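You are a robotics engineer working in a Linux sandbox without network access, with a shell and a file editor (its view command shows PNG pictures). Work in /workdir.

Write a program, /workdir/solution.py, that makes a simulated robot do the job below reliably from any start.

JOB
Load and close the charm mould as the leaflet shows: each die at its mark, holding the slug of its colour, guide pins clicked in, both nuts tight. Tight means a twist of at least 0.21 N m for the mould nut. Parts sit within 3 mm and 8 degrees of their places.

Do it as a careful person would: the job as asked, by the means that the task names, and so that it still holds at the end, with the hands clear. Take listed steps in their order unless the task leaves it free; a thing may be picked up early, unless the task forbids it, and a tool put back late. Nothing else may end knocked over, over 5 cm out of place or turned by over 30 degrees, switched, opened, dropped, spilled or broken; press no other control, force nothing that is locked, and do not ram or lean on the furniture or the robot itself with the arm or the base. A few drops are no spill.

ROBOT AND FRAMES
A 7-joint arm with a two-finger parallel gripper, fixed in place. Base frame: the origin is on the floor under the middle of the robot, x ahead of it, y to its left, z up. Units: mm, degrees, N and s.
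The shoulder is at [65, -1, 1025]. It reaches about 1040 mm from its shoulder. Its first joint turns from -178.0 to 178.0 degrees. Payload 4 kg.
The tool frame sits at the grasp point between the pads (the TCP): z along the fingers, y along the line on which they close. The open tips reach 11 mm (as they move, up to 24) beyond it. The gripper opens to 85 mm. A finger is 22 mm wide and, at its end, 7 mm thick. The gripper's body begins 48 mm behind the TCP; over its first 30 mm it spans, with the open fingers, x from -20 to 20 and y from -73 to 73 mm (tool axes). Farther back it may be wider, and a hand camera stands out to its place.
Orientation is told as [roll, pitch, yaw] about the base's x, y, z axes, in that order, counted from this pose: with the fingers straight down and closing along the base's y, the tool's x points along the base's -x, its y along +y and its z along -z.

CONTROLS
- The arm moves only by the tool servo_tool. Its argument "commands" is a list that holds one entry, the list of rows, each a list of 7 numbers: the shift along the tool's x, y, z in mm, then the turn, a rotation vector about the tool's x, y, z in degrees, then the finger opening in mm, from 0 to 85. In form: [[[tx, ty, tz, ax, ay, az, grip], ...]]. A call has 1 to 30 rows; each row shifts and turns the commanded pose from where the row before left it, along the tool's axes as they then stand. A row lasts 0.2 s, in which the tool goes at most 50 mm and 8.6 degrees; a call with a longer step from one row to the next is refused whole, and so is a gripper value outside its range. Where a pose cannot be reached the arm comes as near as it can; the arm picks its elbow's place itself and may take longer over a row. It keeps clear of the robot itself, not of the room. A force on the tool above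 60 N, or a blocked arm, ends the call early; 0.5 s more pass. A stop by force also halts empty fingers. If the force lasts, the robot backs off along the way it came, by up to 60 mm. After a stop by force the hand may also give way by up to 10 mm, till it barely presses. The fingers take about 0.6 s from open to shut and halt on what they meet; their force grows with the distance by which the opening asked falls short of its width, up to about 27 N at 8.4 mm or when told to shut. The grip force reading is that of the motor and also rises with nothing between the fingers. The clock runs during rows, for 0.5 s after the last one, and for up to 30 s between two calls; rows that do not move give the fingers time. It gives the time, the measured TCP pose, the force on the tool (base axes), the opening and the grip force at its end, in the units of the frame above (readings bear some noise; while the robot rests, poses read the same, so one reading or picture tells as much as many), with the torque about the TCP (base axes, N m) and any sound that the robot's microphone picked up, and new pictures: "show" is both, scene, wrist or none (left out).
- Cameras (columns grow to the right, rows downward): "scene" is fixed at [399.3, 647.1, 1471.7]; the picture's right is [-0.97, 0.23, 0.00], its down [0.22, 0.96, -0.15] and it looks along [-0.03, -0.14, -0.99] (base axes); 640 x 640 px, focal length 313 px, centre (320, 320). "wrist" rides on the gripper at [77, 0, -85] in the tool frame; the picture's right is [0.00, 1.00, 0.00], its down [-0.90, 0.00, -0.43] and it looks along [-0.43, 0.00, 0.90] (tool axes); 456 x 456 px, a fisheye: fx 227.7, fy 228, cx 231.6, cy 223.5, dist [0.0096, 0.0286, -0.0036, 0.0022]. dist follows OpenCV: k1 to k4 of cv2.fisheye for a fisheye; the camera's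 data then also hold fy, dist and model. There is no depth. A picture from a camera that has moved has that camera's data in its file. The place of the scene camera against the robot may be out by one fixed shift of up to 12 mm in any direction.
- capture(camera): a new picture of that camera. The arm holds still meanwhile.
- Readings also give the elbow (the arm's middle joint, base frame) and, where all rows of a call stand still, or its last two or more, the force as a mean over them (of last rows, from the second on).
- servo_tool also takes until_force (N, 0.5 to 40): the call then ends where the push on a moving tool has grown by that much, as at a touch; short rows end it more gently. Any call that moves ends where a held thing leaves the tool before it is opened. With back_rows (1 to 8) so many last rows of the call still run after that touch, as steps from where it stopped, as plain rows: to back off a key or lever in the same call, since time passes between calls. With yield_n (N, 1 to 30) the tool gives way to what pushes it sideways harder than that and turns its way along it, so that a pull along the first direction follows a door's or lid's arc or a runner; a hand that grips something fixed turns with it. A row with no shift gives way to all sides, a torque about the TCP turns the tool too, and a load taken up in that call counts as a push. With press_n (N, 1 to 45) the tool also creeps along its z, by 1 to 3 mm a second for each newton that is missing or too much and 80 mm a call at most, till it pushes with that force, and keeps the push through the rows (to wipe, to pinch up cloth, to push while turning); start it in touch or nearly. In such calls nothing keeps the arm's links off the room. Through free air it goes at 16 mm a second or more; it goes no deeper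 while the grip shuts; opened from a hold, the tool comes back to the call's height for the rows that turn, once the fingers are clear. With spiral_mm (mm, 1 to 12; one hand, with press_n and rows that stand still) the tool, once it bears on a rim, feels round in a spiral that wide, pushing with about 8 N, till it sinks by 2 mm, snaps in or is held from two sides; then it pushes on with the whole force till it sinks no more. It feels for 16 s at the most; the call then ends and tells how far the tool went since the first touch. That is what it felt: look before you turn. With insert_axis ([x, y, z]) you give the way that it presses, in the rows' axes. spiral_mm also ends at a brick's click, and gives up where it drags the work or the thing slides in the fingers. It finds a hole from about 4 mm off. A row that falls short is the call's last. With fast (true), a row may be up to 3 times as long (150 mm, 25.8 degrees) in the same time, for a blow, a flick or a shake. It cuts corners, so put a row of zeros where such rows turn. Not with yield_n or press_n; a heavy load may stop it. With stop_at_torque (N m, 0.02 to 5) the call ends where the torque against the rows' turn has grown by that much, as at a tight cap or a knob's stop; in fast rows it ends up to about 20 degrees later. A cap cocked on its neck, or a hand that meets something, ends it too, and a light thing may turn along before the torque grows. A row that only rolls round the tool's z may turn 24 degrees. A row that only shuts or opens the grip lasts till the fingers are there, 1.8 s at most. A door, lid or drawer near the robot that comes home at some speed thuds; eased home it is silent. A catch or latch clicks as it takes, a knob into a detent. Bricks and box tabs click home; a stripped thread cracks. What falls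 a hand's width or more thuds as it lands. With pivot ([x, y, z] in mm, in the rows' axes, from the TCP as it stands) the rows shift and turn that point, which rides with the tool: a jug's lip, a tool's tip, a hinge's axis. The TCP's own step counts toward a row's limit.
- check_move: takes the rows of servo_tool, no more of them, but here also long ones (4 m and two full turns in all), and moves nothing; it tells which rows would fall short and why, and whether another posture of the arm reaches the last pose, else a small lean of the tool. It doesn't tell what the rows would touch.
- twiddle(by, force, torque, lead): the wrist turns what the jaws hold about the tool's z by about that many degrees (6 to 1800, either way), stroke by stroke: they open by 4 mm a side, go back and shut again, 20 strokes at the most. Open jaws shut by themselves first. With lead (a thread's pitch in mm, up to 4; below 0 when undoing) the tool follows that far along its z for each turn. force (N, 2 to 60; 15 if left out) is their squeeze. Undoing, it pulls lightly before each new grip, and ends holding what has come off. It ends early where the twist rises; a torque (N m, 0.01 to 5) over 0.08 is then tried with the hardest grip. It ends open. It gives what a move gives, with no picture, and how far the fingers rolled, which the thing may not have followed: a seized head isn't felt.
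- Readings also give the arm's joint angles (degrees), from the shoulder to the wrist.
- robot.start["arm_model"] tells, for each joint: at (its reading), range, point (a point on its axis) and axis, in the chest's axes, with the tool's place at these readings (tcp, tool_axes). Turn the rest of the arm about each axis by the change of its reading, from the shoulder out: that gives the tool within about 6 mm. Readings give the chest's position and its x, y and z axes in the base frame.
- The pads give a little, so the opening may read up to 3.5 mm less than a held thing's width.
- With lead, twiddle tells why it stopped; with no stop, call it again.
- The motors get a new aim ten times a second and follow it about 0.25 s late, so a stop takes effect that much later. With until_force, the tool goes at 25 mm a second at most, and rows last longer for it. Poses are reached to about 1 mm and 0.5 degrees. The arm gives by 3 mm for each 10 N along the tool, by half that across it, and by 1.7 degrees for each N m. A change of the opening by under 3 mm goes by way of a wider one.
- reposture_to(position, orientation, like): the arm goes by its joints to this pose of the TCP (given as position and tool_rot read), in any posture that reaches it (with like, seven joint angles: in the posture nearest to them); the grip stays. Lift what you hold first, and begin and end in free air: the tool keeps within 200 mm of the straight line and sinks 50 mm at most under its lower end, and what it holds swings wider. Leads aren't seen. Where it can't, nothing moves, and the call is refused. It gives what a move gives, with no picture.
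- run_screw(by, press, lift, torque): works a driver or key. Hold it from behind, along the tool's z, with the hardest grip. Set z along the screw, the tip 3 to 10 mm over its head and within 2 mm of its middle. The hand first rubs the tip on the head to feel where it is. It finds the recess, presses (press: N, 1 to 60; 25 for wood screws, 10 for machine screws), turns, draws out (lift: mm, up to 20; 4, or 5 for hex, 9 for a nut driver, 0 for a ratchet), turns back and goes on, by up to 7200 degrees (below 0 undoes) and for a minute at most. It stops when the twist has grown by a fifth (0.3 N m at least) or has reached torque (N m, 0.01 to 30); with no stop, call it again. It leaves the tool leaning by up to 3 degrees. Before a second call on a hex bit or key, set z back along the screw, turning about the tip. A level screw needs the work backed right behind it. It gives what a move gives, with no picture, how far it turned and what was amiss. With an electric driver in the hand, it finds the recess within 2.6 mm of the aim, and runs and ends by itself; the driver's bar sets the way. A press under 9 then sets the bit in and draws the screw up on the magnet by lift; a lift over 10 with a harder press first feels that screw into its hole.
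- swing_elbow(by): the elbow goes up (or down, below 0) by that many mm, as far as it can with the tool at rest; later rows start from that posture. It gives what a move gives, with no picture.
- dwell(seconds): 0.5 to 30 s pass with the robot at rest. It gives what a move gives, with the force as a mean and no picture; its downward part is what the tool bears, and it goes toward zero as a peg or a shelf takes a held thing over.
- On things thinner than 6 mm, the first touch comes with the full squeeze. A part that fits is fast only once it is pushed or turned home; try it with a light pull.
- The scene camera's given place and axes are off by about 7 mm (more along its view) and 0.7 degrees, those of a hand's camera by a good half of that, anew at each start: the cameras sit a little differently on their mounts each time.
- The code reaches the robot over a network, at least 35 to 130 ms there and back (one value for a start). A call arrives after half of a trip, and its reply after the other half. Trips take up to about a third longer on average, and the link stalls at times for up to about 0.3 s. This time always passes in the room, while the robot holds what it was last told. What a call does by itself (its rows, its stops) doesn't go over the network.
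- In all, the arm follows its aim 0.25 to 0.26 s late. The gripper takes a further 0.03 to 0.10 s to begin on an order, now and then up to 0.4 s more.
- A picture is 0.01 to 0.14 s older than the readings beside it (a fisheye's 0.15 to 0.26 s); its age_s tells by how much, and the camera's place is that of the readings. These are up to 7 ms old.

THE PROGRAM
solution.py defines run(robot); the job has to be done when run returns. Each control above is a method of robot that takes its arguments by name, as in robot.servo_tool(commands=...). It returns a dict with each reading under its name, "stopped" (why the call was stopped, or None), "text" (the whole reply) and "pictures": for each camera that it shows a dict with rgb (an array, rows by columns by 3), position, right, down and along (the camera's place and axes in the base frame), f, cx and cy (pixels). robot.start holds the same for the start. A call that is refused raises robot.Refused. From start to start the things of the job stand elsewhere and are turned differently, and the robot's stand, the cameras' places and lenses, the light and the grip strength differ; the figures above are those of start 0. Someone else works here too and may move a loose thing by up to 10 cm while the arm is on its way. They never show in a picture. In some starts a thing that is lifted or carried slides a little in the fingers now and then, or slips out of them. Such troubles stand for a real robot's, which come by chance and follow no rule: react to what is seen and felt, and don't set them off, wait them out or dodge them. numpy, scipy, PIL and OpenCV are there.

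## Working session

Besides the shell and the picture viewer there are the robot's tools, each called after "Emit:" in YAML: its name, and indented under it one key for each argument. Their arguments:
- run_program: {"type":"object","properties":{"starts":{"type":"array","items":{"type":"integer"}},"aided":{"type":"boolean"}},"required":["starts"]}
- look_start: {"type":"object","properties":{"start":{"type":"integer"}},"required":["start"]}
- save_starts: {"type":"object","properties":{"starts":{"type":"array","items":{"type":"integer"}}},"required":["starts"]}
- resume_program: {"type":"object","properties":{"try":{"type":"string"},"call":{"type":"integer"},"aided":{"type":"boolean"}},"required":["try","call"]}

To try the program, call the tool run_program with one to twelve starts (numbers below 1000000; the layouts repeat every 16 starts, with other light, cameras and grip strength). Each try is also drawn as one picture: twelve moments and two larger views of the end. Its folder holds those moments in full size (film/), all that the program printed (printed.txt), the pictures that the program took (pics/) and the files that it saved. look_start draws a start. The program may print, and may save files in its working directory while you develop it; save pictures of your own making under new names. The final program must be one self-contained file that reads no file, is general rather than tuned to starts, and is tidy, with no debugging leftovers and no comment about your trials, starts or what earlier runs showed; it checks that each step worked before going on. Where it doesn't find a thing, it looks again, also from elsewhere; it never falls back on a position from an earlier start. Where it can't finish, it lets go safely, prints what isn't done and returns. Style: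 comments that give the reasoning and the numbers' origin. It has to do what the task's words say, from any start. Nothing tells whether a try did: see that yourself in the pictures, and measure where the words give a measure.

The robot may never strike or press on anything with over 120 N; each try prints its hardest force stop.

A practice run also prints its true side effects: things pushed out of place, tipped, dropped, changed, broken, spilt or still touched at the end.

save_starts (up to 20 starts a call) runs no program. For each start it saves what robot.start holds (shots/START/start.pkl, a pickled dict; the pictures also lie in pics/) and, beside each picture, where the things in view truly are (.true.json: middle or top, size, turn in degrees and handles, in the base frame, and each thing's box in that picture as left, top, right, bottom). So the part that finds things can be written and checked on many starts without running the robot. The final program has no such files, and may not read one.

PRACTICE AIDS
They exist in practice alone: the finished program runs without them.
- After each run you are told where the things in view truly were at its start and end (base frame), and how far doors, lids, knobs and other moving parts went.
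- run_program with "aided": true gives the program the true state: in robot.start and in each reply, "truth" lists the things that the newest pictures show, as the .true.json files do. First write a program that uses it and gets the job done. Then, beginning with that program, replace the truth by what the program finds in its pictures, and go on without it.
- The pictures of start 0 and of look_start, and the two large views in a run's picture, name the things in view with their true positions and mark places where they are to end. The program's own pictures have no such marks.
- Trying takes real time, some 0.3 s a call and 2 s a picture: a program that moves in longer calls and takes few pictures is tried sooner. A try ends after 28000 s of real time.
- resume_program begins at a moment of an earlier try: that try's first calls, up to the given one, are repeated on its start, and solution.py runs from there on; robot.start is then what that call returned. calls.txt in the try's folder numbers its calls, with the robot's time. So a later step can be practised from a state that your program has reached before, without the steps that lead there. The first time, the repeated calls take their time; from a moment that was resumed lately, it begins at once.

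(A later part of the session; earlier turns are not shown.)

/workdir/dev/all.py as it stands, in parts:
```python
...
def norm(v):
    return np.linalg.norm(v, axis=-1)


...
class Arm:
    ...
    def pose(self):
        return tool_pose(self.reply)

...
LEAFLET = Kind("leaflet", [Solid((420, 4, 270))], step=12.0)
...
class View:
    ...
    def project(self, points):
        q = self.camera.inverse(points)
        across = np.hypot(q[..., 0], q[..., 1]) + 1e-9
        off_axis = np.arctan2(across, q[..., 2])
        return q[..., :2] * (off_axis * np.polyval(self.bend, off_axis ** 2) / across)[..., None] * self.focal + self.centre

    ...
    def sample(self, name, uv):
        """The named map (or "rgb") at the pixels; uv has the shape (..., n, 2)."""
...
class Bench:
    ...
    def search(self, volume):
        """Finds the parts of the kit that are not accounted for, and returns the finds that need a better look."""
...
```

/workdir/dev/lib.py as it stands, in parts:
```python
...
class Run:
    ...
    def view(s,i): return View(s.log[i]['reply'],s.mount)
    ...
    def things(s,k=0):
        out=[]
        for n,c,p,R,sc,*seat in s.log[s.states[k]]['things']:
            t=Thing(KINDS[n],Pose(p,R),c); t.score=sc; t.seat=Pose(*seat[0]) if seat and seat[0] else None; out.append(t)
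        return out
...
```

```bash
cd /workdir/dev; for s in 121 112 113 114 117 120; do echo "== $s"; grep END /workdir/runs/018_start$s/dbg.txt; done; python3 w24.py all | grep "018_" | grep -v strokes | cut -c1-170; cat > w26.py <<'E'
import re,glob,sys,numpy as np
for f in sorted(glob.glob(f'/workdir/runs/{sys.argv[1]}_*/dbg.txt')):
    L=open(f).read().split('\n'); sc=[];mv=[]
    for a,b in zip(L,L[1:]):
        m=re.match(r"\s+base (\S+) \[(.*?)\]",b); w=re.search(r' w (\S+) ',a)
        if m and w and 24<float(w[1])<29 and 'servo 3 ' in a and 'mean force' not in a: sc.append(float(m[1])); mv.append(np.linalg.norm(np.array(m[2].split(),float)))
    print(f.split('/')[3],len(sc),np.round(np.percentile(sc,[0,10,50]),2),np.round(np.percentile(mv,[50,100]),1))
E
python3 w26.py 018
```

```text
== 121
END die[-71, -1, 3]t0 slu[-71, -1, 17]t0 die[-24, -1, 3]t0 slu[-25, 0, 17]t0 die[24, 1, 3]t0 slu[23, 0, 17]t0 die[72, 0, 3]t0 slu[73, 1, 16]t0 pla[1, 1, 39]t0 col[-111, -18, 38]t0 col[112, 19, 36]t0 pin[-107, 20, 20]t0 nut[-112, -17, 49]t0 pin[108, -19, 19]t0 nut[113, 18, 47]t0
== 112
END die[-72, 0, 3]t0 slu[-72, 0, 17]t0 die[-23, -1, 3]t0 slu[-23, -1, 17]t0 die[25, 1, 3]t0 slu[25, 0, 17]t0 die[72, 0, 3]t0 slu[72, 1, 16]t0 pla[2, 1, 39]t1 col[-111, -17, 38]t0 col[114, 17, 36]t0 pin[-107, 20, 20]t1 nut[-111, -17, 48]t0 pin[109, -20, 19]t179 nut[112, 17, 47]t0
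== 113
END die[-71, 0, 3]t0 slu[-72, 0, 17]t0 die[-23, 0, 3]t0 slu[-23, 0, 17]t0 die[23, 0, 3]t0 slu[23, 1, 17]t0 die[72, 1, 3]t0 slu[71, 0, 17]t0 pla[0, 0, 39]t0 col[-112, -17, 37]t0 col[112, 17, 37]t0 pin[109, -20, 20]t0 nut[-112, -17, 47]t0 pin[-108, 19, 19]t0 nut[112, 17, 48]t0
== 114
END die[-72, -1, 2]t0 slu[-73, -1, 16]t0 die[-24, 0, 2]t0 slu[-25, -1, 16]t0 die[23, 0, 2]t0 slu[23, 0, 16]t0 die[71, -1, 2]t0 slu[72, -2, 16]t0 pla[1, 1, 39]t0 col[-112, -17, 37]t0 col[111, 16, 36]t0 pin[-108, 19, 19]t0 nut[-111, -18, 47]t0 pin[109, -20, 19]t1 nut[112, 17, 47]t0
== 117
END die[-72, -1, 2]t0 slu[-72, -1, 16]t0 die[-25, -1, 2]t0 slu[-24, -2, 16]t0 die[24, -1, 2]t0 slu[23, 1, 16]t0 die[71, 0, 2]t0 slu[72, 1, 16]t0 pla[0, 0, 39]t0 col[-113, -17, 37]t0 col[112, 18, 36]t0 pin[-108, 19, 19]t180 nut[-112, -18, 47]t0 pin[108, -20, 19]t1 nut[111, 17, 47]t0
== 120
END die[-71, 1, 2]t0 slu[-71, 1, 16]t0 die[-23, 0, 2]t0 slu[-23, 2, 16]t0 die[25, 1, 2]t0 slu[25, 1, 16]t0 die[71, 1, 2]t0 slu[71, 2, 16]t0 pla[1, 0, 39]t0 col[-112, -17, 37]t0 col[112, 18, 36]t0 pin[108, -19, 19]t0 nut[-112, -17, 47]t0 pin[-108, 21, 19]t180 nut[112, 17, 47]t0
018_start112 37 [0.5  0.72 0.87] [0.1 2.7]
018_start113 164 [0.7  0.76 0.84] [0.2 1. ]
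018_start114 18 [0.71 0.73 0.78] [0.2 1.7]
018_start117 53 [0.71 0.76 0.87] [0.1 0.9]
018_start120 32 [0.75 0.76 0.8 ] [0.1 1.1]
018_start121 22 [0.74 0.77 0.79] [0.1 1.6]
```

```bash
cd /workdir/dev; sed -i 's/servo 2\\s+/servo [23]\\s+/' w24.py; python3 - <<'E'
import re,glob
for f in sorted(glob.glob('/workdir/runs/018_*/dbg.txt')):
    print('==',f.split('/')[3]); L=open(f).read().split('\n'); cur=None
    for l in L:
        if l.startswith('> screw'): cur=dict(t=[],w=[],call=l.split()[-1],xy=None)
        m=re.match(r"\s+\[(\d+)\] \S+ servo 3\s+\[(.*?)\] \[(.*?)\] F \[(.*?)\] T \[(.*?)\] w (\S+).*PIC",l)
        if m and cur is not None and 22<float(m[6])<30: cur['t'].append(float(m[5].split(',')[2])); cur['w'].append(float(m[6])); cur['xy']=m[2]
        if l.startswith('< screw') and cur:
            if cur['t']: print(cur['call'],cur['xy'],l.split()[-1],' '.join(f'{t*100:.0f}' for t in cur['t']),'| w',cur['w'][0],max(cur['w']),cur['w'][-1])
            cur=None
        if l.startswith('PROBE'): print(l)
E
```

```text
== 018_start112
566 400.7, 711.2, 870.5 135>5 40 | w 27.0 27.0 27.0
575 259.8, 535.1, 871.6 135>None 16 14 16 16 23 21 20 21 19 24 17 15 21 24 16 21 17 18 24 29 21 22 21 29 26 20 27 24 25 | w 25.6 25.8 25.8
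612 402.9, 709.9, 874.0 135>5 46 | w 27.3 27.3 27.3
621 258.6, 535.4, 872.8 135>20 33 27 33 28 34 36 | w 26.0 26.0 26.0
PROBE 0.52 w 26.2
PROBE 0.28 0.37 w 26.6
== 018_start113
447 209.1, 510.1, 871.5 135>72 20 14 22 29 29 34 30 39 | w 26.2 26.5 26.5
463 359.9, 675.6, 870.4 135>91 18 21 22 26 25 29 31 35 | w 25.9 25.9 25.9
479 209.3, 510.0, 870.7 135>33 25 30 35 | w 26.8 27.2 27.2
490 357.5, 677.3, 871.8 135>None 22 36 32 34 32 31 29 22 23 24 26 14 8 11 4 0 -5 31 33 33 23 33 32 30 16 16 18 12 1 1 -6 7 19 27 23 29 22 20 18 16 12 9 | w 25.7 28.2 27.7
540 208.8, 510.1, 870.9 135>27 43 | w 26.5 26.5 26.5
550 357.2, 678.3, 871.7 135>None 27 18 25 22 18 22 23 16 14 10 0 -6 18 26 30 25 25 22 25 29 18 22 15 9 0 -2 -7 22 33 27 34 29 24 29 23 14 11 7 | w 26.7 28.0 28.0
596 208.7, 509.9, 871.3 135>27 38 | w 26.5 26.5 26.5
606 355.7, 678.3, 871.0 135>None 21 28 25 26 26 17 25 16 11 1 4 -5 15 30 34 31 28 28 27 21 24 16 11 2 -1 -6 5 25 20 23 26 22 18 20 | w 26.8 28.1 27.3
648 208.9, 509.3, 870.8 135>69 32 26 22 20 19 24 26 21 11 -4 6 -7 20 43 | w 26.5 27.9 25.9
672 358.4, 675.1, 870.4 135>80 20 24 26 18 16 10 8 8 -2 -7 28 29 34 | w 27.2 27.9 26.9
693 206.9, 510.8, 871.0 135>27 43 | w 26.7 26.7 26.7
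PROBE 0.42 w 26.4
PROBE -0.14 -0.1 0.08 0.31 w 26.1
== 018_start114
721 272.4, 779.4, 869.3 135>65 37 | w 27.6 27.6 27.6
735 136.5, 602.1, 872.6 135>64 17 15 20 18 27 16 28 21 20 28 27 26 29 29 31 36 | w 25.6 26.2 26.2
759 273.1, 780.6, 870.5 135>7 51 | w 26.0 26.0 26.0
PROBE 0.36 w 27.8
PROBE 0.38 w 26.7
== 018_start117
538 204.3, 771.4, 871.0 135>None 22 31 30 28 34 28 25 21 16 23 14 12 8 -1 | w 25.9 28.0 27.2
566 50.5, 608.5, 871.7 135>102 11 16 15 17 14 12 0 -1 -11 18 22 23 18 26 17 26 16 28 23 25 27 31 31 34 32 42 | w 27.7 28.2 25.8
600 203.7, 771.5, 871.2 135>60 26 32 25 21 20 21 9 10 6 -6 -1 42 | w 26.6 28.0 25.9
620 50.0, 608.7, 870.6 135>16 37 | w 26.0 26.0 26.0
PROBE -0.02 -0.02 -0.05 -0.07 -0.16 0.15 0.36 w 26.3
PROBE 0.28 0.25 0.22 0.22 0.15 0.16 0.12 0.18 w 28.1
== 018_start120
496 166.9, 426.8, 871.0 135>68 18 26 23 23 27 39 | w 25.9 25.9 25.7
510 304.5, 607.1, 872.0 135>94 17 17 17 13 20 14 10 2 -4 -3 20 18 24 25 20 25 21 20 23 31 31 33 34 35 38 | w 27.6 27.7 26.1
543 167.4, 426.1, 873.4 135>26 45 | w 26.5 26.5 26.5
PROBE 0.38 w 26.4
PROBE 0.17 0.14 0.09 0.08 0.05 0.08 0.07 -0.02 w 26.7
== 018_start121
580 383.5, 731.7, 874.1 135>57 32 29 28 41 | w 27.7 27.7 27.3
597 188.8, 622.1, 875.1 135>54 16 15 14 21 20 26 21 22 29 20 26 24 29 32 29 32 35 | w 25.9 25.9 25.8
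622 384.8, 731.2, 873.6 135>5 65 | w 26.8 26.8 26.8
PROBE 0.25 0.2 0.03 0.1 0.01 0.09 -0.09 -0.12 w 26.6
PROBE 0.39 w 27.7
```

```bash
cd /workdir/dev; for s in 112 113 117 114; do python3 dg.py 018_start$s | grep -B1 -A1 "SETBACK\|stock" | cut -c1-150; echo; done
```

```text
 fetch red die @21 lean 12 short 1.6 off 0.7 1.3 0.8
 fetch yellow die @34 SETBACK the jaws did not close on the yellow die 
 stock [285.76 425.74 791.16] 0 @40 15
 fetch yellow die @56 lean 12 short 0.9 off 0.4 1.6 0.6
--
 INJECT slug 0.9 
 stock [446.16 478.32 845.72] 0 @115 15
 fetch yellow slug @130 lean 22 short 0.3 off 0.6 0.6 0.5
--
 INJECT pin 0.6 
 stock [526.27 356.37 863.65] 0 @190 15
 fetch pin @206 lean 13 short 6.6 off 0.2 -0.7 0.3

 INJECT collar 0.9 
 stock [467.27 435.93 860.57] 0 @190 15
 fetch collar @205 lean 33 short 0.2 off 0.5 0.7 0.1
 fetch nut @218 SETBACK the jaws did not close on the nut 
 stock [461.8 208.89 794.23] 0 @224 15
 fetch nut @238 lean 0 short 0.8 off 0.2 0.1 0.0

 fetch green die @65 lean 0 short 0.2 off 0.4 -0.2 0.3
 fetch red slug @78 SETBACK the jaws did not close on the red slug 
 stock [315.23 486.14 795.96] 0 @84 15
 fetch red slug @102 lean 12 short 0.3 off 0.8 0.7 0.4
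--
 INJECT pin 0.85 
 stock [413.58 512.64 860.88] 0 @163 15
 fetch pin @181 SETBACK the jaws did not close on the pin 
 stock [237.66 669.8 786.9 ] 1 @187 15
 fetch pin @212 lean 22 short 5.7 off 1.1 -0.8 1.6

 fetch yellow die @36 lean 12 
 stock [279.21 578.59 845.11] 0 @46 15
 fetch yellow die @64 lean 12 short 0.3 off 0.7 1.6 1.0
 fetch blue die @77 lean 0 
 stock [454.56 249.8 835.22] 0 @86 15
 fetch blue die @105 lean 0 short 0.5 off 0.6 0.2 0.8
--
 fetch plate @217 lean 12 
 stock [399.11 539.6 872.52] 0 @226 15
 fetch plate @251 lean 12 short -0.7 off 1.2 -0.4 0.2
--
 fetch nut @299 lean 22 
 stock [436.69 452.5 837.41] 0 @307 15
 fetch nut @325 lean 22
 INJECT nut 0.85 
 stock [368.09 599.01 859.25] 1 @335 15
 fetch nut @352 lean 33 short -0.1 off 0.6 -0.4 0.3
```

```bash
cd /workdir/dev; python3 dg.py 018_start112 34 40 | cut -c1-170; python3 dg.py 018_start112 56 60 | cut -c1-170; python3 dg.py 018_start113 218 224 | cut -c1-170; python3 dg.py 018_start113 238 242 | cut -c1-170; python3 dg.py 018_start117 78 84 | cut -c1-170; python3 dg.py 018_start117 102 106 | cut -c1-170; python3 dg.py 018_start117 181 187 | cut -c1-170; python3 dg.py 018_start117 212 217 | cut -c1-170; python3 - <<'E'
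from lib import *
for n in ('018_start112','018_start113','018_start117','018_start114','018_start120','018_start121'):
    r=Run(n); print(n,np.percentile([l['reply']['finger_force'] for l in r.log if l['call']=='servo_tool' and 24<l['reply']['grip_width']<29 and l['args']['commands'][0][-1][6]==0],[10,50,90]))
E
```

```text
 [34] 110.4 10 [283.6,426.5,863.3] [-0.3,12.4,-151.7] F [-0.3,-0.35,-0.06] w 43.2 PIC
 hover yellow die 0.82 moved [-0.21 0.17 0.01] err[-0.4 -0.1 0.2] tilt 0/0 yaw-0.3
 [35] 111.6 3 [284.0,427.1,835.1] [-0.3,12.4,-151.7] F [-0.6,-0.8,-0.3] w 43.2 
 [36] 112.6 2 [283.3,425.5,836.3] [-0.3,12.4,-151.7] F [-0.5,0.7,0.9] w 43.2 
 [37] 114.2 2 {uf5} [282.8,424.6,815.5] [-0.2,12.4,-151.7] F [0.2,-0.6,-0.2] w 43.2 
 [38] 115.3 1 [282.7,424.6,815.7] [-0.3,12.4,-151.7] F [-0.24,0.17,0.1] w 0.0 
< fetch SETBACK the jaws did not close on the yellow die
 [39] 116.9 5 [282.8,423.6,905.8] [-0.3,12.3,-151.7] F [-0.3,0.2,-0.6] w 0.0 
< free_hand cpu 0.02 
 [56] 171.9 10 [345.4,464.5,866.0] [0.0,11.9,-60.9] F [0.24,-0.04,-0.41] w 42.9 PIC
 hover yellow die 0.87 moved [0.33 0.3 0. ] err[-0.1 0.3 0.2] tilt 0/0 yaw0.0
 [57] 173.2 3 [346.7,463.2,835.9] [-0.1,11.9,-61.0] F [0.5,0.2,-0.1] w 42.9 
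 [58] 174.2 2 [344.6,463.8,836.1] [0.0,11.9,-60.9] F [-0.9,-0.5,-0.7] w 42.9 
 [59] 175.7 2 {uf5} [344.8,463.7,816.2] [-0.1,11.9,-61.0] F [-0.9,1.2,-0.1] w 42.9 
 [60] 176.7 1 [344.9,463.8,816.3] [-0.1,11.9,-61.3] F [-0.05,-0.1,-0.17] w 32.1 
 [218] 443.5 16 [461.5,208.6,866.5] [-0.1,0.1,-69.6] F [-0.19,-0.07,-0.08] w 38.8 PIC
 hover nut 0.83 moved [-0.4 0.42 0.01] err[-0.6 0.3 0.2] tilt 0/0
 [219] 444.9 3 [460.3,210.3,833.5] [-0.1,-0.2,-70.1] F [-0.2,0.6,-0.7] w 38.8 
 [220] 445.8 2 [461.4,209.6,831.7] [0.0,-0.2,-70.2] F [-0.4,-0.3,0.1] w 38.8 
 [221] 447.4 2 {uf5} [461.3,209.3,813.4] [-0.1,-0.2,-70.2] F [-0.6,-0.3,-0.8] w 38.8 
 [222] 448.6 1 [461.3,209.4,813.4] [-0.1,-0.2,-70.2] F [0.09,-0.18,0.16] w 0.1 
< fetch SETBACK the jaws did not close on the nut
 [223] 450.2 5 [463.0,207.3,905.3] [0.0,-0.2,-70.2] F [-0.7,-0.5,-0.3] w 0.1 
< free_hand cpu 0.0 
 [238] 497.1 12 [454.8,287.8,864.3] [-0.2,0.1,-118.8] F [0.32,-0.38,0.32] w 38.8 PIC
 hover nut 0.82 moved [0.43 0.45 0. ] err[0.1 0.7 0.2] tilt 0/0
 [239] 498.4 3 [454.7,288.6,830.7] [-0.2,0.0,-119.3] F [0.2,-0.4,0.0] w 38.8 
 [240] 499.4 2 [455.7,290.1,832.5] [-0.2,0.1,-119.3] F [-0.1,-0.7,0.8] w 38.8 
 [241] 500.9 2 {uf5} [455.3,290.1,813.2] [-0.2,0.1,-119.3] F [0.7,0.1,-0.1] w 38.8 
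 [242] 502.0 1 [455.2,290.0,813.0] [-0.2,0.1,-119.3] F [0.2,0.28,0.08] w 27.6 
 [78] 189.8 11 [313.3,487.1,866.8] [-0.1,12.0,-84.9] F [-0.19,-0.06,0.14] w 31.7 PIC
 hover red slug 0.83 moved [-0.19 -0.15 0.01] err[ 0. -1. -0.] tilt 0/0
 [79] 191.1 3 [313.9,488.4,837.8] [-0.2,11.9,-84.9] F [-0.4,-0.3,0.9] w 31.4 
 [80] 192.0 2 [314.7,487.0,836.8] [-0.1,11.9,-84.9] F [-0.1,-0.7,0.3] w 31.4 
 [81] 193.4 2 {uf5} [315.1,487.0,820.9] [-0.1,11.9,-84.9] F [0.3,-0.5,0.7] w 31.4 
 [82] 194.4 1 [315.1,487.0,821.0] [-0.1,11.9,-85.4] F [0.04,0.23,0.25] w 0.3 
< fetch SETBACK the jaws did not close on the red slug
 [83] 195.9 5 [314.5,487.6,903.1] [-0.1,11.9,-85.4] F [1.1,0.0,-0.1] w 0.3 
< free_hand cpu 0.01 
 [102] 259.1 repos [57.5,571.6,920.8] [0.2,0.1,-100.1] F [-0.6,-0.3,0.0] w 6.2 
 [103] 261.9 11 [309.4,404.6,865.0] [-0.1,12.0,-41.4] F [0.17,-0.27,-0.12] w 31.9 PIC
 hover red slug 0.78 moved [ 0.65 -0.24 0.01] err[ 0.8 -0.5 -0. ] tilt 0/0
 [104] 263.1 3 [310.0,403.7,836.9] [0.0,12.0,-40.8] F [0.2,0.3,-1.3] w 31.9 
 [105] 264.1 2 [310.9,402.5,837.1] [0.0,12.0,-40.8] F [-0.1,-0.2,0.5] w 31.9 
 [106] 265.5 2 {uf5} [310.0,401.9,820.8] [0.0,12.0,-40.8] F [0.0,0.6,-0.6] w 31.9 
 [181] 432.0 repos [60.8,572.4,920.3] [-0.2,0.4,-99.8] F [-1.1,-0.1,-0.5] w 5.9 
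 [182] 435.8 16 [263.7,654.8,868.3] [-10.6,-32.3,161.5] F [0.05,-0.04,0.09] w 20.9 PIC
 hover pin 0.44 moved [0.09 0.41 0. ] err[-2.3 -6.8 1.9] tilt 90/90
 [183] 437.3 4 [264.3,654.8,827.6] [-10.8,-32.2,163.2] F [-0.2,0.5,1.0] w 20.9 
 [184] 438.8 2 {uf5} [262.3,656.7,810.6] [-10.8,-32.2,163.2] F [0.5,0.4,-0.4] w 20.9 
 [185] 439.9 1 [263.1,657.1,813.2] [-11.0,-32.2,163.3] F [0.3,-0.21,2.22] w 0.0 
< fetch SETBACK the jaws did not close on the pin
 [186] 441.5 5 [265.8,657.0,902.4] [-10.8,-32.1,163.1] F [0.1,0.7,-0.6] w 0.0 
< free_hand cpu 0.0 
 [212] 555.2 repos [514.7,211.8,1094.7] [0.2,0.1,125.2] F [-1.3,0.2,-0.8] w 6.0 
 [213] 559.4 18 [262.1,668.7,868.5] [3.8,-22.4,104.2] F [-0.19,0.85,-0.39] w 20.6 PIC
 hover pin 0.35 moved [-0.28 0.17 -0. ] err[-5.6 0.4 -0.6] tilt 90/90
 [214] 560.8 4 [260.9,669.2,824.3] [3.9,-22.1,101.3] F [0.6,-0.8,-0.4] w 20.6 
 [215] 561.8 2 [259.3,667.2,825.3] [3.9,-22.1,101.3] F [-0.7,-1.0,0.4] w 20.6 
 [216] 563.2 2 {uf5} [259.3,667.0,807.2] [3.9,-22.1,101.3] F [-0.7,-0.4,0.1] w 20.6 
 [217] 564.2 1 [259.3,666.9,807.3] [4.0,-22.1,101.3] F [0.28,-0.08,-0.11] w 10.0 
018_start112 [41.4 41.8 42.2]
018_start113 [23.4 23.8 24.2]
018_start117 [24.4 24.8 25.2]
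018_start114 [39.4 39.8 40.2]
018_start120 [26.46 26.8  27.2 ]
018_start121 [44.5 44.8 45.1]
```

```bash
cd /workdir/dev; python3 - <<'E'
from lib import *
r=Run('018_start114'); lf=[t for t in r.things(0) if t.kind is LEAFLET][0]
V=[r.view(i) for i in r.pics[:3]]
u,w=np.meshgrid(np.arange(-215,215,.4),np.arange(140,-140,-.4)); P=lf.pose(np.dstack([u,0*u,w]))
v=V[1]; im=(np.clip(v.sample('rgb',v.project(P)),0,1)*255).astype(np.uint8)[...,::-1]
if (v.camera.p-lf.pose.p)@lf.pose.R[:,1]>0: im=im[:,::-1]
cv2.imwrite('/workdir/pics/a.png',im)
E
ls /workdir/pics /workdir/start0 /workdir/start0/pics | head -30
```

```text
/workdir/pics:
a.png
b.png
m0.png
m1.png
m2.png
m3.png

/workdir/start0:
pics

/workdir/start0/pics:
000_scene.json
000_scene.png
000_wrist.json
000_wrist.png
```

View /workdir/pics/a.png

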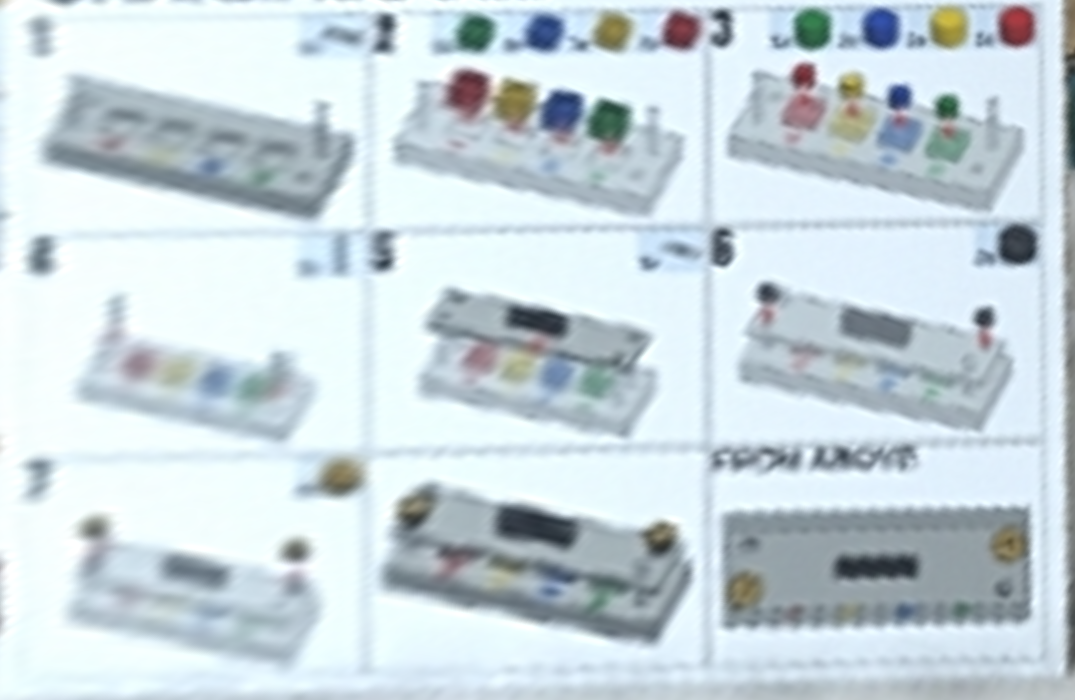

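```bash
cd /workdir/dev; ls; ls src; wc -l src/*.py; cat build.sh; cat ed.py
```

```text
all.py
build.sh
c1.py
c2.py
c3.py
c4.py
cam.py
d1.py
d2.py
d3.py
d4.py
d5.py
dg.py
e1.py
e_1.py
ed.py
f1.py
f2.py
f3.py
f4.py
f5.py
f6.py
f7.py
f8.py
f9.py
fake.py
g1.py
g10.py
g2.py
g3.py
g4.py
g5.py
g6.py
g7.py
g8.py
g9.py
h1.py
h2.py
h3.py
h4.py
h5.py
h6.py
h7.py
hook.py
hook1.py
hook2.py
hook3.py
l1.py
lib.py
lm.py
mont.py
o1.txt
o2.txt
p1.py
p2.py
p3.py
p4.py
pads.pkl
pairs.pkl
src
src_v1
src_v2
src_v3
src_v4
src_v5
src_v6
v1.py
v2.py
v3.py
v4.py
v5.py
v6.py
w1.py
w10.py
w11.py
w12.py
w13.py
w14.py
w15.py
w16.py
w17.py
w18.py
w19.py
w2.py
w20.py
w21.py
w22.py
w23.py
w24.py
w25.py
w26.py
w3.py
w4.py
w5.py
w6.py
w7.py
w8.py
w9.py
x1.py
x2.py
x3.py
x4.py
x5.py
x6.py
x7.py
x8.py
xlib.py
a_basics.py
b_arm.py
c_shapes.py
d_vision.py
e_search.py
f_plan.py
g_bench.py
h_job.py
  100 src/a_basics.py
  131 src/b_arm.py
  135 src/c_shapes.py
  201 src/d_vision.py
  272 src/e_search.py
  225 src/f_plan.py
  260 src/g_bench.py
  456 src/h_job.py
 1780 total
#!/bin/bash
cd /workdir/dev; cat src/*.py "$@" > /workdir/solution.py; python3 -m py_compile /workdir/solution.py
def sub(f,a,b):
    s=open('/workdir/dev/src/'+f).read(); assert s.count(a)==1,(f,a,s.count(a)); open('/workdir/dev/src/'+f,'w').write(s.replace(a,b))
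def between(f,a,b,new):
    s=open('/workdir/dev/src/'+f).read(); i=s.index(a); j=s.index(b,i) if b else len(s); open('/workdir/dev/src/'+f,'w').write(s[:i]+new+s[j:])
```

```bash
cd /workdir/dev; cat src/h_job.py
```

```text
# ---------------------------------------------------------------------------------------------- job

TRIES = 8
CATCH = 6.0       # how far over its seat a pin meets its catch
PITCH = 1.25
NUT_HOME = 46.8   # a nut's height over the base when it meets its collar on a level plate
TIGHT = 0.35      # the 0.21 N m asked for, and four times the torque sensor's noise


class Job(Bench):
    def __init__(self, robot):
        super().__init__(robot)
        self.origin = None   # the tool's pose where the held thing was taken
        self.attempt = 0     # how often the present step has failed
        self.tried = []      # the tool's axes in the grips tried for it
        self.strokes = {}    # for each nut, the grip and the yaws with which it is turned

    # ---- taking and setting parts

    def take(self, thing, grip, width, room):
        """Grips the thing across this width, with the jaws opened wider by room, and lifts it."""
        arm, self.spot = self.arm, thing.pose.p
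        view = self.travel(thing.pose @ grip + UP * 45, opening=width + room)
        if fit(thing, [view], self.things(), shift=(3, 3, 0.1), tilt=(0.1, 0.1, 4)) < thing.kind.sure - 0.15:
            self.let_downs.append(thing.pose.p)
            raise Setback(f"the {thing} is not where it was")
        goal = thing.pose @ grip
        self.tried.append(goal.R)
        bite = thing.pose(thing.kind.corners)[:, 2].max() - goal(hand_points(width))[:, 2].min()
        self.check(arm.settle(goal + UP * (bite + 8)))
        # Beside a lying pin the tips go so deep that they may touch what it lies on.
        if not arm.shift(UP * (goal.p - arm.pose.p), until_force=5, still=1):
            self.check(arm.pose.p[2] < goal.p[2] + 2)
            arm.shift(UP * 0.5)
        arm.grip(0)
        if not self.grips(width):
            self.let_downs.append(thing.pose.p)
            raise Setback(f"the jaws did not close on the {thing}")
        self.held, self.held_width, self.origin = thing, width, arm.pose
        # The pads centre and square what they hold.
        self.in_hand = Pose(arm.pose.inverse(thing.pose.p) * [1, 0, 1], grip.R.T)
        self.check(arm.shift(UP * 24, step=8))

    def put_down(self, place):
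        """Sets the held thing down by feel, with the tool at about this pose."""
        self.travel(place + UP * 25)
        self.arm.settle(place + UP * 18)
        if self.held.kind is PIN and not lies(self.held):
            self.lower(place)
        else:
            self.arm.shift(-UP * 24, step=4, until_force=3.5)
        self.let_go()

    def shift_plate(self, side):
        """A dropped pin may roll against or under the loose plate, which then makes way as far as its rails allow."""
        plate = next((part for part in self.parts if part.kind is PLATE), None)
        places = alike(PLATE, self.board.pose @ Pose(RAILS + [0, 24 * side, 4]))
        plan = plate and plan_move(self.arm, self.relief(plate), plate, places, ())
        if plan:
            plate.pose, grip, place = plan
            self.take(plate, grip, PLATE.width, room=11)
            self.put_down(place @ grip)

    def set_aside(self, thing, relief):
        """Moves an awkward part to where the board is roomiest, and if it lies, stands it up there if it can."""
        kind = thing.kind
        spots = [self.board.pose((x, y, 4.5)) for x in range(-140, 91, 33) for y in (-50, 0, 50)]
        others = [other for other in self.things(thing) if other is not self.board]
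        spots = sorted(spots, key=lambda spot: -min(other.distance(spot) for other in others))[:4]
        # Let go 25 degrees short of upright, a squat part drops onto its foot, and the hand need not lean so far.
        stands = [resting(kind, spot, turn(UP, yaw) @ turn(Y, tip)) for spot in spots for yaw in range(0, 360, 30) for tip in (-25, 25)]
        plan = lies(thing) and kind is not PIN and plan_move(self.arm, relief, thing, stands, self.tried)
        if plan:
            thing.pose, grip, stand = plan
            self.take(thing, grip, kind.width, room=11)
            self.put_down(stand @ grip)
            self.parts.remove(thing)
        elif plan := plan_shift(self.arm, relief, thing, spots, self.tried):
            grip, width, place = plan
            self.take(thing, grip, width, room=8)
            self.put_down(place)
        else:
            across = self.board.pose.inverse(thing.pose.p)[1] - RAILS[1]
            if abs(across) < 70:
                self.shift_plate(-np.sign(across))
            raise Setback(f"there was no room to grip the {thing}")
        raise Setback(f"the {thing} had to be set aside first")

    def fetch(self, thing, seat):
        """Takes the thing in a grip that also suits its seat, and returns the seat as turned for that grip."""
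        relief, seats = self.relief(thing), alike(thing.kind, self.base.pose @ seat)
        # A pin cannot be stood up first, so it goes from lying straight into its hole.
        plan = (thing.kind is PIN or not lies(thing)) and plan_move(self.arm, relief, thing, seats, self.tried)
        if not plan:
            self.set_aside(thing, relief)
        thing.pose, grip, seat = plan
        self.take(thing, grip, thing.kind.width, room=11)
        return self.base.pose.inverse @ seat

    def check_grip(self, view):
        """Measures the held thing. The camera rides with it and can hardly tell depth from tilt, so the place
        known from the grip stands unless a slide explains the picture much better."""
        thing = self.held
        frame = np.c_[np.cross(view.tool.R[:, 1], UP), view.tool.R[:, 1], UP]
        steady = best_fit(thing.kind, thing.colour, [thing.pose], [view], (), frame=frame, shift=(0.15, 0.1, 0.1), tilt=(0.02,) * 3)
        slid = best_fit(thing.kind, thing.colour, [thing.pose + -UP * by for by in (0, 3, 6)], [view], (), frame=frame,
                        shift=(0.15, 0.1, 4), tilt=(0.02, 1, 0.02))
        pixels = norm(view.project(slid.pose(thing.kind.corners)) - view.project(steady.pose(thing.kind.corners))).max()
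        thing.pose = (slid if slid.score > steady.score + 0.2 and pixels > 2.5 else steady).pose
        self.in_hand = view.tool.inverse @ thing.pose

    def check_base(self, *views):
        if not self.follow_base(views):
            raise Setback("the base is not where it was")

    def bring(self, seat):
        """Holds the thing just over its seat, and returns the tool's pose for it to sit there."""
        arm, kind = self.arm, self.held.kind

        def goal():
            return self.base.pose @ seat @ self.in_hand.inverse

        # The plate would hide the whole base, so with it the look is taken from the side.
        across = self.base.pose.R[:, 1]
        aside = across * np.sign(across @ (self.board.pose.p - self.base.pose.p)) * (105 if kind is PLATE else 0)
        view = self.travel(goal() + UP * (kind.depth + 14) + aside)
        self.check_grip(view)
        self.check_base(view)
        if kind is PLATE:
            self.check(arm.move(goal() + UP * (kind.depth + 14), step=20))
        elif arm.aim.p[2] > goal().p[2] + kind.depth + 20 and goal()(LENS)[2] > self.base.pose.p[2] + 70:
            # A nearer look is truer, unless a steep lean brings the camera down to a grazing angle.
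            self.check_base(self.look(arm.path(arm.aim, goal() + UP * (kind.depth + 10), step=20)))
        self.check(arm.settle(goal() + UP * (kind.depth + 3)))
        return goal()

    def wiggle(self, radius):
        """Presses lightly while circling and rocking, till four holes all find their pins and studs."""
        start = self.arm.aim
        poses = [(start + radius * np.sqrt(s) * (turn(UP, 1080 * s) @ X)).turned(turn(UP, 0.8 * np.sin(10 * np.pi * s)), start.p)
                 for s in np.linspace(0, 1, 26, endpoint=False)]
        self.arm.press(2.5, -UP, poses + [start])

    def dab(self, floor):
        """Feels for the hole till the tool sinks under this height, first the way in which the rim pushes.

        Dabs leave the loose base, and a pin that is held by its very end, where they are; rubbing would not.
        """
        arm = self.arm
        middle = arm.pose + UP * 2.5
        way = heading(np.array(arm.reply["contact_force"]))
        for radius, aside in itertools.product((1.7, 3.3), (0, 50, -50, 100, -100, 155, -155)):
            arm.follow([arm.aim + UP * 3, middle + radius * (turn(UP, way + aside) @ X)])
            arm.shift(UP * (floor - 2 - middle.p[2]), step=1.5, until_force=3)
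            self.check()
            if arm.pose.p[2] < floor:
                return

    def lower(self, goal):
        """Lowers the held thing by feel, and returns how far short of the goal it stays."""
        arm, kind = self.arm, self.held.kind

        def short():
            self.check()
            return arm.pose.p[2] - goal.p[2]

        def sink(newtons):
            arm.shift(-UP * (short() + 3), step=2 if kind is PIN else 4, until_force=newtons)

        sink(3.5)
        if kind is PLATE:
            for radius in (1.2, 2, 3, 2):
                if short() > 2:
                    self.wiggle(radius)
        else:
            on_rim = 0.8 * kind.depth
            if short() > on_rim:
                # A near miss slides in over the chamfers.
                arm.press(5, -UP)
                if short() > on_rim:
                    self.dab(goal.p[2] + on_rim)
                sink(3.5)
        if kind is not PIN and short() > 2:
            sink(8)
        return short()

    def let_go(self):
        """Opens a little, rises and looks back."""
        arm, thing = self.arm, self.held
        thing.pose, self.held = arm.pose @ self.in_hand, None
        arm.grip(self.held_width + 7)
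        return self.look(arm.path(arm.aim, arm.aim + UP * (thing.kind.bite + 30), step=15))

    def insert(self, seat):
        arm, thing = self.arm, self.held
        for _ in range(3):
            goal = self.bring(seat)
            short = self.lower(goal)
            # Once past the rim it is safe to let go: a thing that seems short may just have slid in the jaws.
            if short < min(0.8 * thing.kind.depth, 8):
                if thing.kind is PIN:
                    # The catch takes about 14 N; the pin starts to slide in the pads at about as much.
                    arm.shift(-UP * (short + 10), step=2, until_force=16, still=1)
                return self.let_go()
            self.check(arm.shift(UP * (thing.kind.depth + 12 - short), step=6))
        raise Setback(f"the {thing} does not go in")

    def touch(self, top, axes, opening, newtons):
        """Comes down on a small top with the fingertips' lowest edge, and returns the height at which they stop."""
        arm = self.arm
        edge = axes @ [-11 * np.clip(axes[2, 0] / 0.15, -1, 1), 0, fingertip(opening)]
        arm.grip(opening)
        self.check(arm.settle(Pose(top + UP * 7 - edge, axes)))
        if not arm.shift(-UP * 18, step=3, until_force=3):
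            arm.press(newtons, -UP)
        height = arm.pose.p[2] + edge[2]
        # Stretched out, the arm gives by up to 1 mm a newton.
        self.check(arm.move(Pose(top + UP * (7 + newtons) - edge, axes), step=15))
        return height

    def push_home(self, pin, seat):
        """Clicks in a pin that stands on its catch."""
        top = self.base.pose(seat([0, 0, PIN.top]))
        axes = min((hand_axes(yaw, lean) for yaw in range(0, 360, 30) for lean in (0, 22, 33)),
                   key=lambda R: pose_cost(self.arm, self.relief(pin), Pose(top - R[:, 2] * 24, R), hand_points(0)))
        self.check_base(self.travel(Pose(top + UP * 25 - axes[:, 2] * 24, axes), opening=0))
        top = self.base.pose(seat([0, 0, PIN.top + 4]))
        height = self.touch(top, axes, 0, 22)
        if "snap" not in self.arm.heard and abs(height - top[2] + 4) > 1.5:
            raise Setback("the pin does not click in")
        pin.pose = self.base.pose @ seat
        return self.look()

    def misfit(self, thing, seat):
        """How far the thing is from its seat, sideways and upward, and by how many degrees it tilts."""
        off = (self.base.pose @ seat).inverse @ thing.pose
        return norm(off.p[:2]), off.p[2], min(angle(off.R[:, 2], way) for way in (UP, -UP))

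    def confirm(self, thing, seat, views):
        """Makes sure by a picture, or in doubt by three, that the thing sits in its seat."""
        self.check_base(*views)
        for ways in ((), (-110, 110)):
            views += self.views_round(self.base.pose(seat.p), 130, ways)
            # Colour is no help here: a slug stands in a die of its own colour.
            seen = best_fit(thing.kind, None, [self.base.pose @ seat], views, self.things(thing), shift=(0.5, 0.5, 1), tilt=(1, 1, 1))
            aside, above, tilt = self.misfit(seen, seat)
            thing.pose = seen.pose
            if seen.score > thing.kind.sure - 0.2 and aside < 2.5 and abs(above) < 2.8 and tilt < 6:
                thing.seat = seat
                return
        raise Setback(f"the {thing} does not sit in its place")

    def install(self, kind, colour, x, y):
        seat = Pose((x, y, kind.seat))
        loose = [part for part in self.parts if part.kind is kind and part.colour == colour and not part.seat]
        if not loose:
            if kind is PIN and self.attempt in (2, 5):
                self.shift_plate(1 if self.attempt == 2 else -1)
            raise Setback(f"the {Thing(kind, seat, colour)} is not to be seen")
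        thing = min(loose, key=lambda part: self.misfit(part, seat)[0])
        aside, above, tilt = self.misfit(thing, seat)
        self.arm.heard = ""
        if aside < 2.5 and tilt < 6 and above < (CATCH + 2 if kind is PIN else 2.5):
            views = self.view_of(thing.pose.p, UP * 150)
        else:
            seat = self.fetch(thing, seat)
            views = [self.insert(seat)]
        if kind is PIN and "snap" not in self.arm.heard:
            views = [self.push_home(thing, seat)]
        self.confirm(thing, seat, views)

    # ---- the nuts

    def nut_at(self, stud):
        return next((part for part in self.parts if part.kind is NUT and part.seat and norm(part.seat.p[:2] - stud) < 1), None)

    def reach_nut(self, nut):
        """Goes to over the nut, turned as in the middle of a stroke."""
        places = [self.base.pose([*nut.seat.p[:2], z]) for z in (NUT.seat, NUT_HOME - 1)]
        self.spot = places[0]
        if nut not in self.strokes:
            self.strokes[nut] = plan_strokes(self.arm, self.relief(nut), places)
        grip, yaws = self.strokes[nut]
        self.check_base(self.travel(Pose(places[0] + UP * 25, turn(UP, yaws.mean())) @ grip, opening=NUT.width + NUT_ROOM))

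    def play(self, nut):
        """Feels how far the nut still has to go: the tips come down on the stud, and then astride it on the nut.

        A tip that catches on the stud makes the nut seem high, so a height above the counted one is felt again.
        """
        heights = []
        while len(heights) < 2 and min(heights, default=np.inf) > nut.seat.p[2] + 0.8:
            self.reach_nut(nut)
            grip, yaws = self.strokes[nut]
            axes = turn(UP, yaws.mean()) @ grip.R
            stud = self.base.pose([*nut.seat.p[:2], STUD_TOP])
            shows = self.touch(stud + UP * 2, axes, 0, 3) - self.touch(stud - UP * 2, axes, 18, 3)
            heights.append(STUD_TOP - shows - NUT.top)
        if min(heights) < NUT_HOME - 4:
            nut.seat = None
            raise Setback("the nut is not on its stud")
        nut.seat.p[2] = min(heights)
        return nut.seat.p[2] - NUT_HOME

    def screw(self, nut, degrees):
        """Turns the nut down by so many degrees (up, below 0). If it gets tight, returns after how many it did."""
        arm = self.arm
        self.reach_nut(nut)
        grip, yaws = self.strokes[nut]
        way, first = (1, yaws[0]) if degrees > 0 else (-1, yaws[-1])
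        centre, lengthwise = self.base.pose(nut.seat.p), self.base.pose.R[:, 0]
        # An upright hand only rolls, which it may do three times as fast while the nut runs free.
        fast = bool(grip.R[2, 2] < -0.999 and abs(degrees) > 200)

        def hold(turned):
            return Pose(centre - UP * way * PITCH * turned / 360, turn(UP, first - way * turned)) @ grip

        def arc(start, end, lift=0):
            count = int(abs(end - start) / (22.6 if fast else 7.6)) + 1
            return [hold(turned) + UP * lift for turned in np.linspace(start, end, count + 1)[1:]]

        def yield_sideways():
            # The arm gives by 0.15 mm a newton; the side force points to the stud's true place.
            centre[:2] += 0.06 * np.array(arm.reply["contact_force"])[:2]

        self.check(arm.move(hold(0) + UP * 14, step=20, still=1))
        done, twist = 0.0, 0.0
        while done < abs(degrees) - 5 and twist < TIGHT:
            self.check(arm.move(hold(0), until_force=6))
            arm.grip(0)
            if not self.grips(NUT.width):
                raise Setback("the jaws did not close on the nut")
            yield_sideways()
            turned = span = min(np.ptp(yaws), abs(degrees) - done)
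            if not arm.follow(arc(0, span), fast=fast, stop_at_torque=0.22 if way > 0 else 2.0):
                self.check("torque" in str(arm.reply["stopped"]))
                # A stop tells only of a peak in passing: go on in small steps and read the twist at rest.
                turned = wrap(way * (first - heading((arm.aim @ grip.inverse).R[:, 0])) - 120) + 120
                while turned < span and twist < TIGHT:
                    turned += 2.5 if twist > 0.15 else 5
                    self.check_base(self.look([hold(turned)]))
                    twist = way * arm.twist(centre)
                    if angle(self.base.pose.R[:, 0], lengthwise) > 2:
                        raise Setback("the loose base turns along with the nut")
            yield_sideways()
            arm.grip(NUT.width + NUT_ROOM)
            done += turned
            # Going back above the nut, the fingers cannot brush it and undo the stroke.
            back = arc(turned, 0, 14) if done < abs(degrees) - 5 and twist < TIGHT else []
            self.check(arm.follow([hold(turned) + UP * 14] + back, fast=fast))
            nut.seat.p[2] = max(nut.seat.p[2] - way * PITCH * turned / 360, NUT_HOME - 1)
            centre[2] = self.base.pose(nut.seat.p)[2]
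        self.check(arm.shift(UP * 14))
        return done if twist >= TIGHT else None

    def run_down(self, stud):
        """Sets a nut on the stud and spins it down till it almost meets its collar.

        The plate rests only on the slugs, so one nut alone would tip it and lift its other end.
        """
        fresh = not self.nut_at(stud)
        if fresh:
            self.install(NUT, None, *stud)
        nut = self.nut_at(stud)
        play = NUT.seat - NUT_HOME if fresh else self.play(nut)
        for _ in range(4):
            if -0.4 < play < 1.7 or self.screw(nut, 360 * (play - 0.8) / PITCH) is not None:
                return
            play = self.play(nut)
        raise Setback("the nut does not run down")

    def tighten(self):
        """Tightens the nuts by turns, a little at a time, till neither gives any more, and feels that the plate is level."""
        for _ in range(3):
            nuts = sorted(map(self.nut_at, STUDS), key=lambda nut: -nut.seat.p[2])
            firm = 0
            for nut in nuts * 10:
                turned = self.screw(nut, 135)
                firm = 0 if turned is None else firm + 1 if turned < 30 else 1
                if firm == 2:
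                    break
            else:
                raise Setback("the nuts do not get tight")
            plays = {nut: self.play(nut) for nut in nuts}
            low, high = sorted(plays, key=plays.get)
            if plays[high] < 2.0:
                return
            # The plate has rocked about an outer slug, whose distances from the studs are about as 1 to 5.
            for nut, back in ((high, 0.6), (low, plays[high] / 5 + 0.5)):
                self.screw(nut, -360 * back / PITCH)
            for nut in (low, high):
                self.run_down(nut.seat.p[:2])
        raise Setback("the plate does not get level")

    # ---- the whole

    def free_hand(self):
        """Puts back what is held, and lifts the hand clear of all that stands on the table."""
        arm = self.arm
        arm.aim = arm.pose
        if self.held and arm.width > 4:
            self.held_width = arm.width
            self.put_down(self.origin)
        self.held = None
        if arm.width > arm.opening + 4:
            arm.grip(arm.width + 9)
        lowest = arm.pose(hand_points(round(arm.width)))[:, 2].min()
        arm.shift(UP * max(self.table + 100 - lowest, 1), step=20)

    def persist(self, step, *arguments):
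        """Does a step; after a setback it frees the hand, looks the table over and tries again."""
        self.tried = []
        for self.attempt in range(TRIES):
            try:
                if self.attempt:
                    self.free_hand()
                    self.take_stock(self.attempt - 1)
                    self.strokes = {}
                return step(*arguments)
            except (Setback, self.arm.robot.Refused) as setback:
                print(f"Setback: {setback}.")
        raise Setback("no try worked")

    def steps(self):
        """The leaflet's steps in their order."""
        pockets = list(zip(self.base.marks, POCKETS))
        steps = [(f"the {colour} {kind.name}", self.install, kind, colour, x, 0) for kind in (DIE, SLUG) for colour, x in pockets]
        for kind, places in ((PIN, PIN_HOLES), (PLATE, [(0, 0)]), (COLLAR, STUDS)):
            steps += [(f"a {kind.name}", self.install, kind, None, *place) for place in places]
        return steps + [("a nut", self.run_down, stud) for stud in STUDS] + [("tightening the nuts", self.tighten)]

    def work(self):
        for aside in (0, -12, 12, -30):
            try:
                self.survey(aside)
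                break
            except Setback as setback:
                print(f"Setback: {setback}.")
        else:
            print("Nothing is done: the mould and its parts were not found.")
            return
        steps = self.steps()
        try:
            while steps:
                self.persist(*steps[0][1:])
                steps.pop(0)
        except Setback:
            print("Not done:", ", ".join(step[0] for step in steps) + ".")
        try:
            self.free_hand()
        except Setback:
            self.arm.grip(self.arm.width + 10)


def run(robot):
    Job(robot).work()
```

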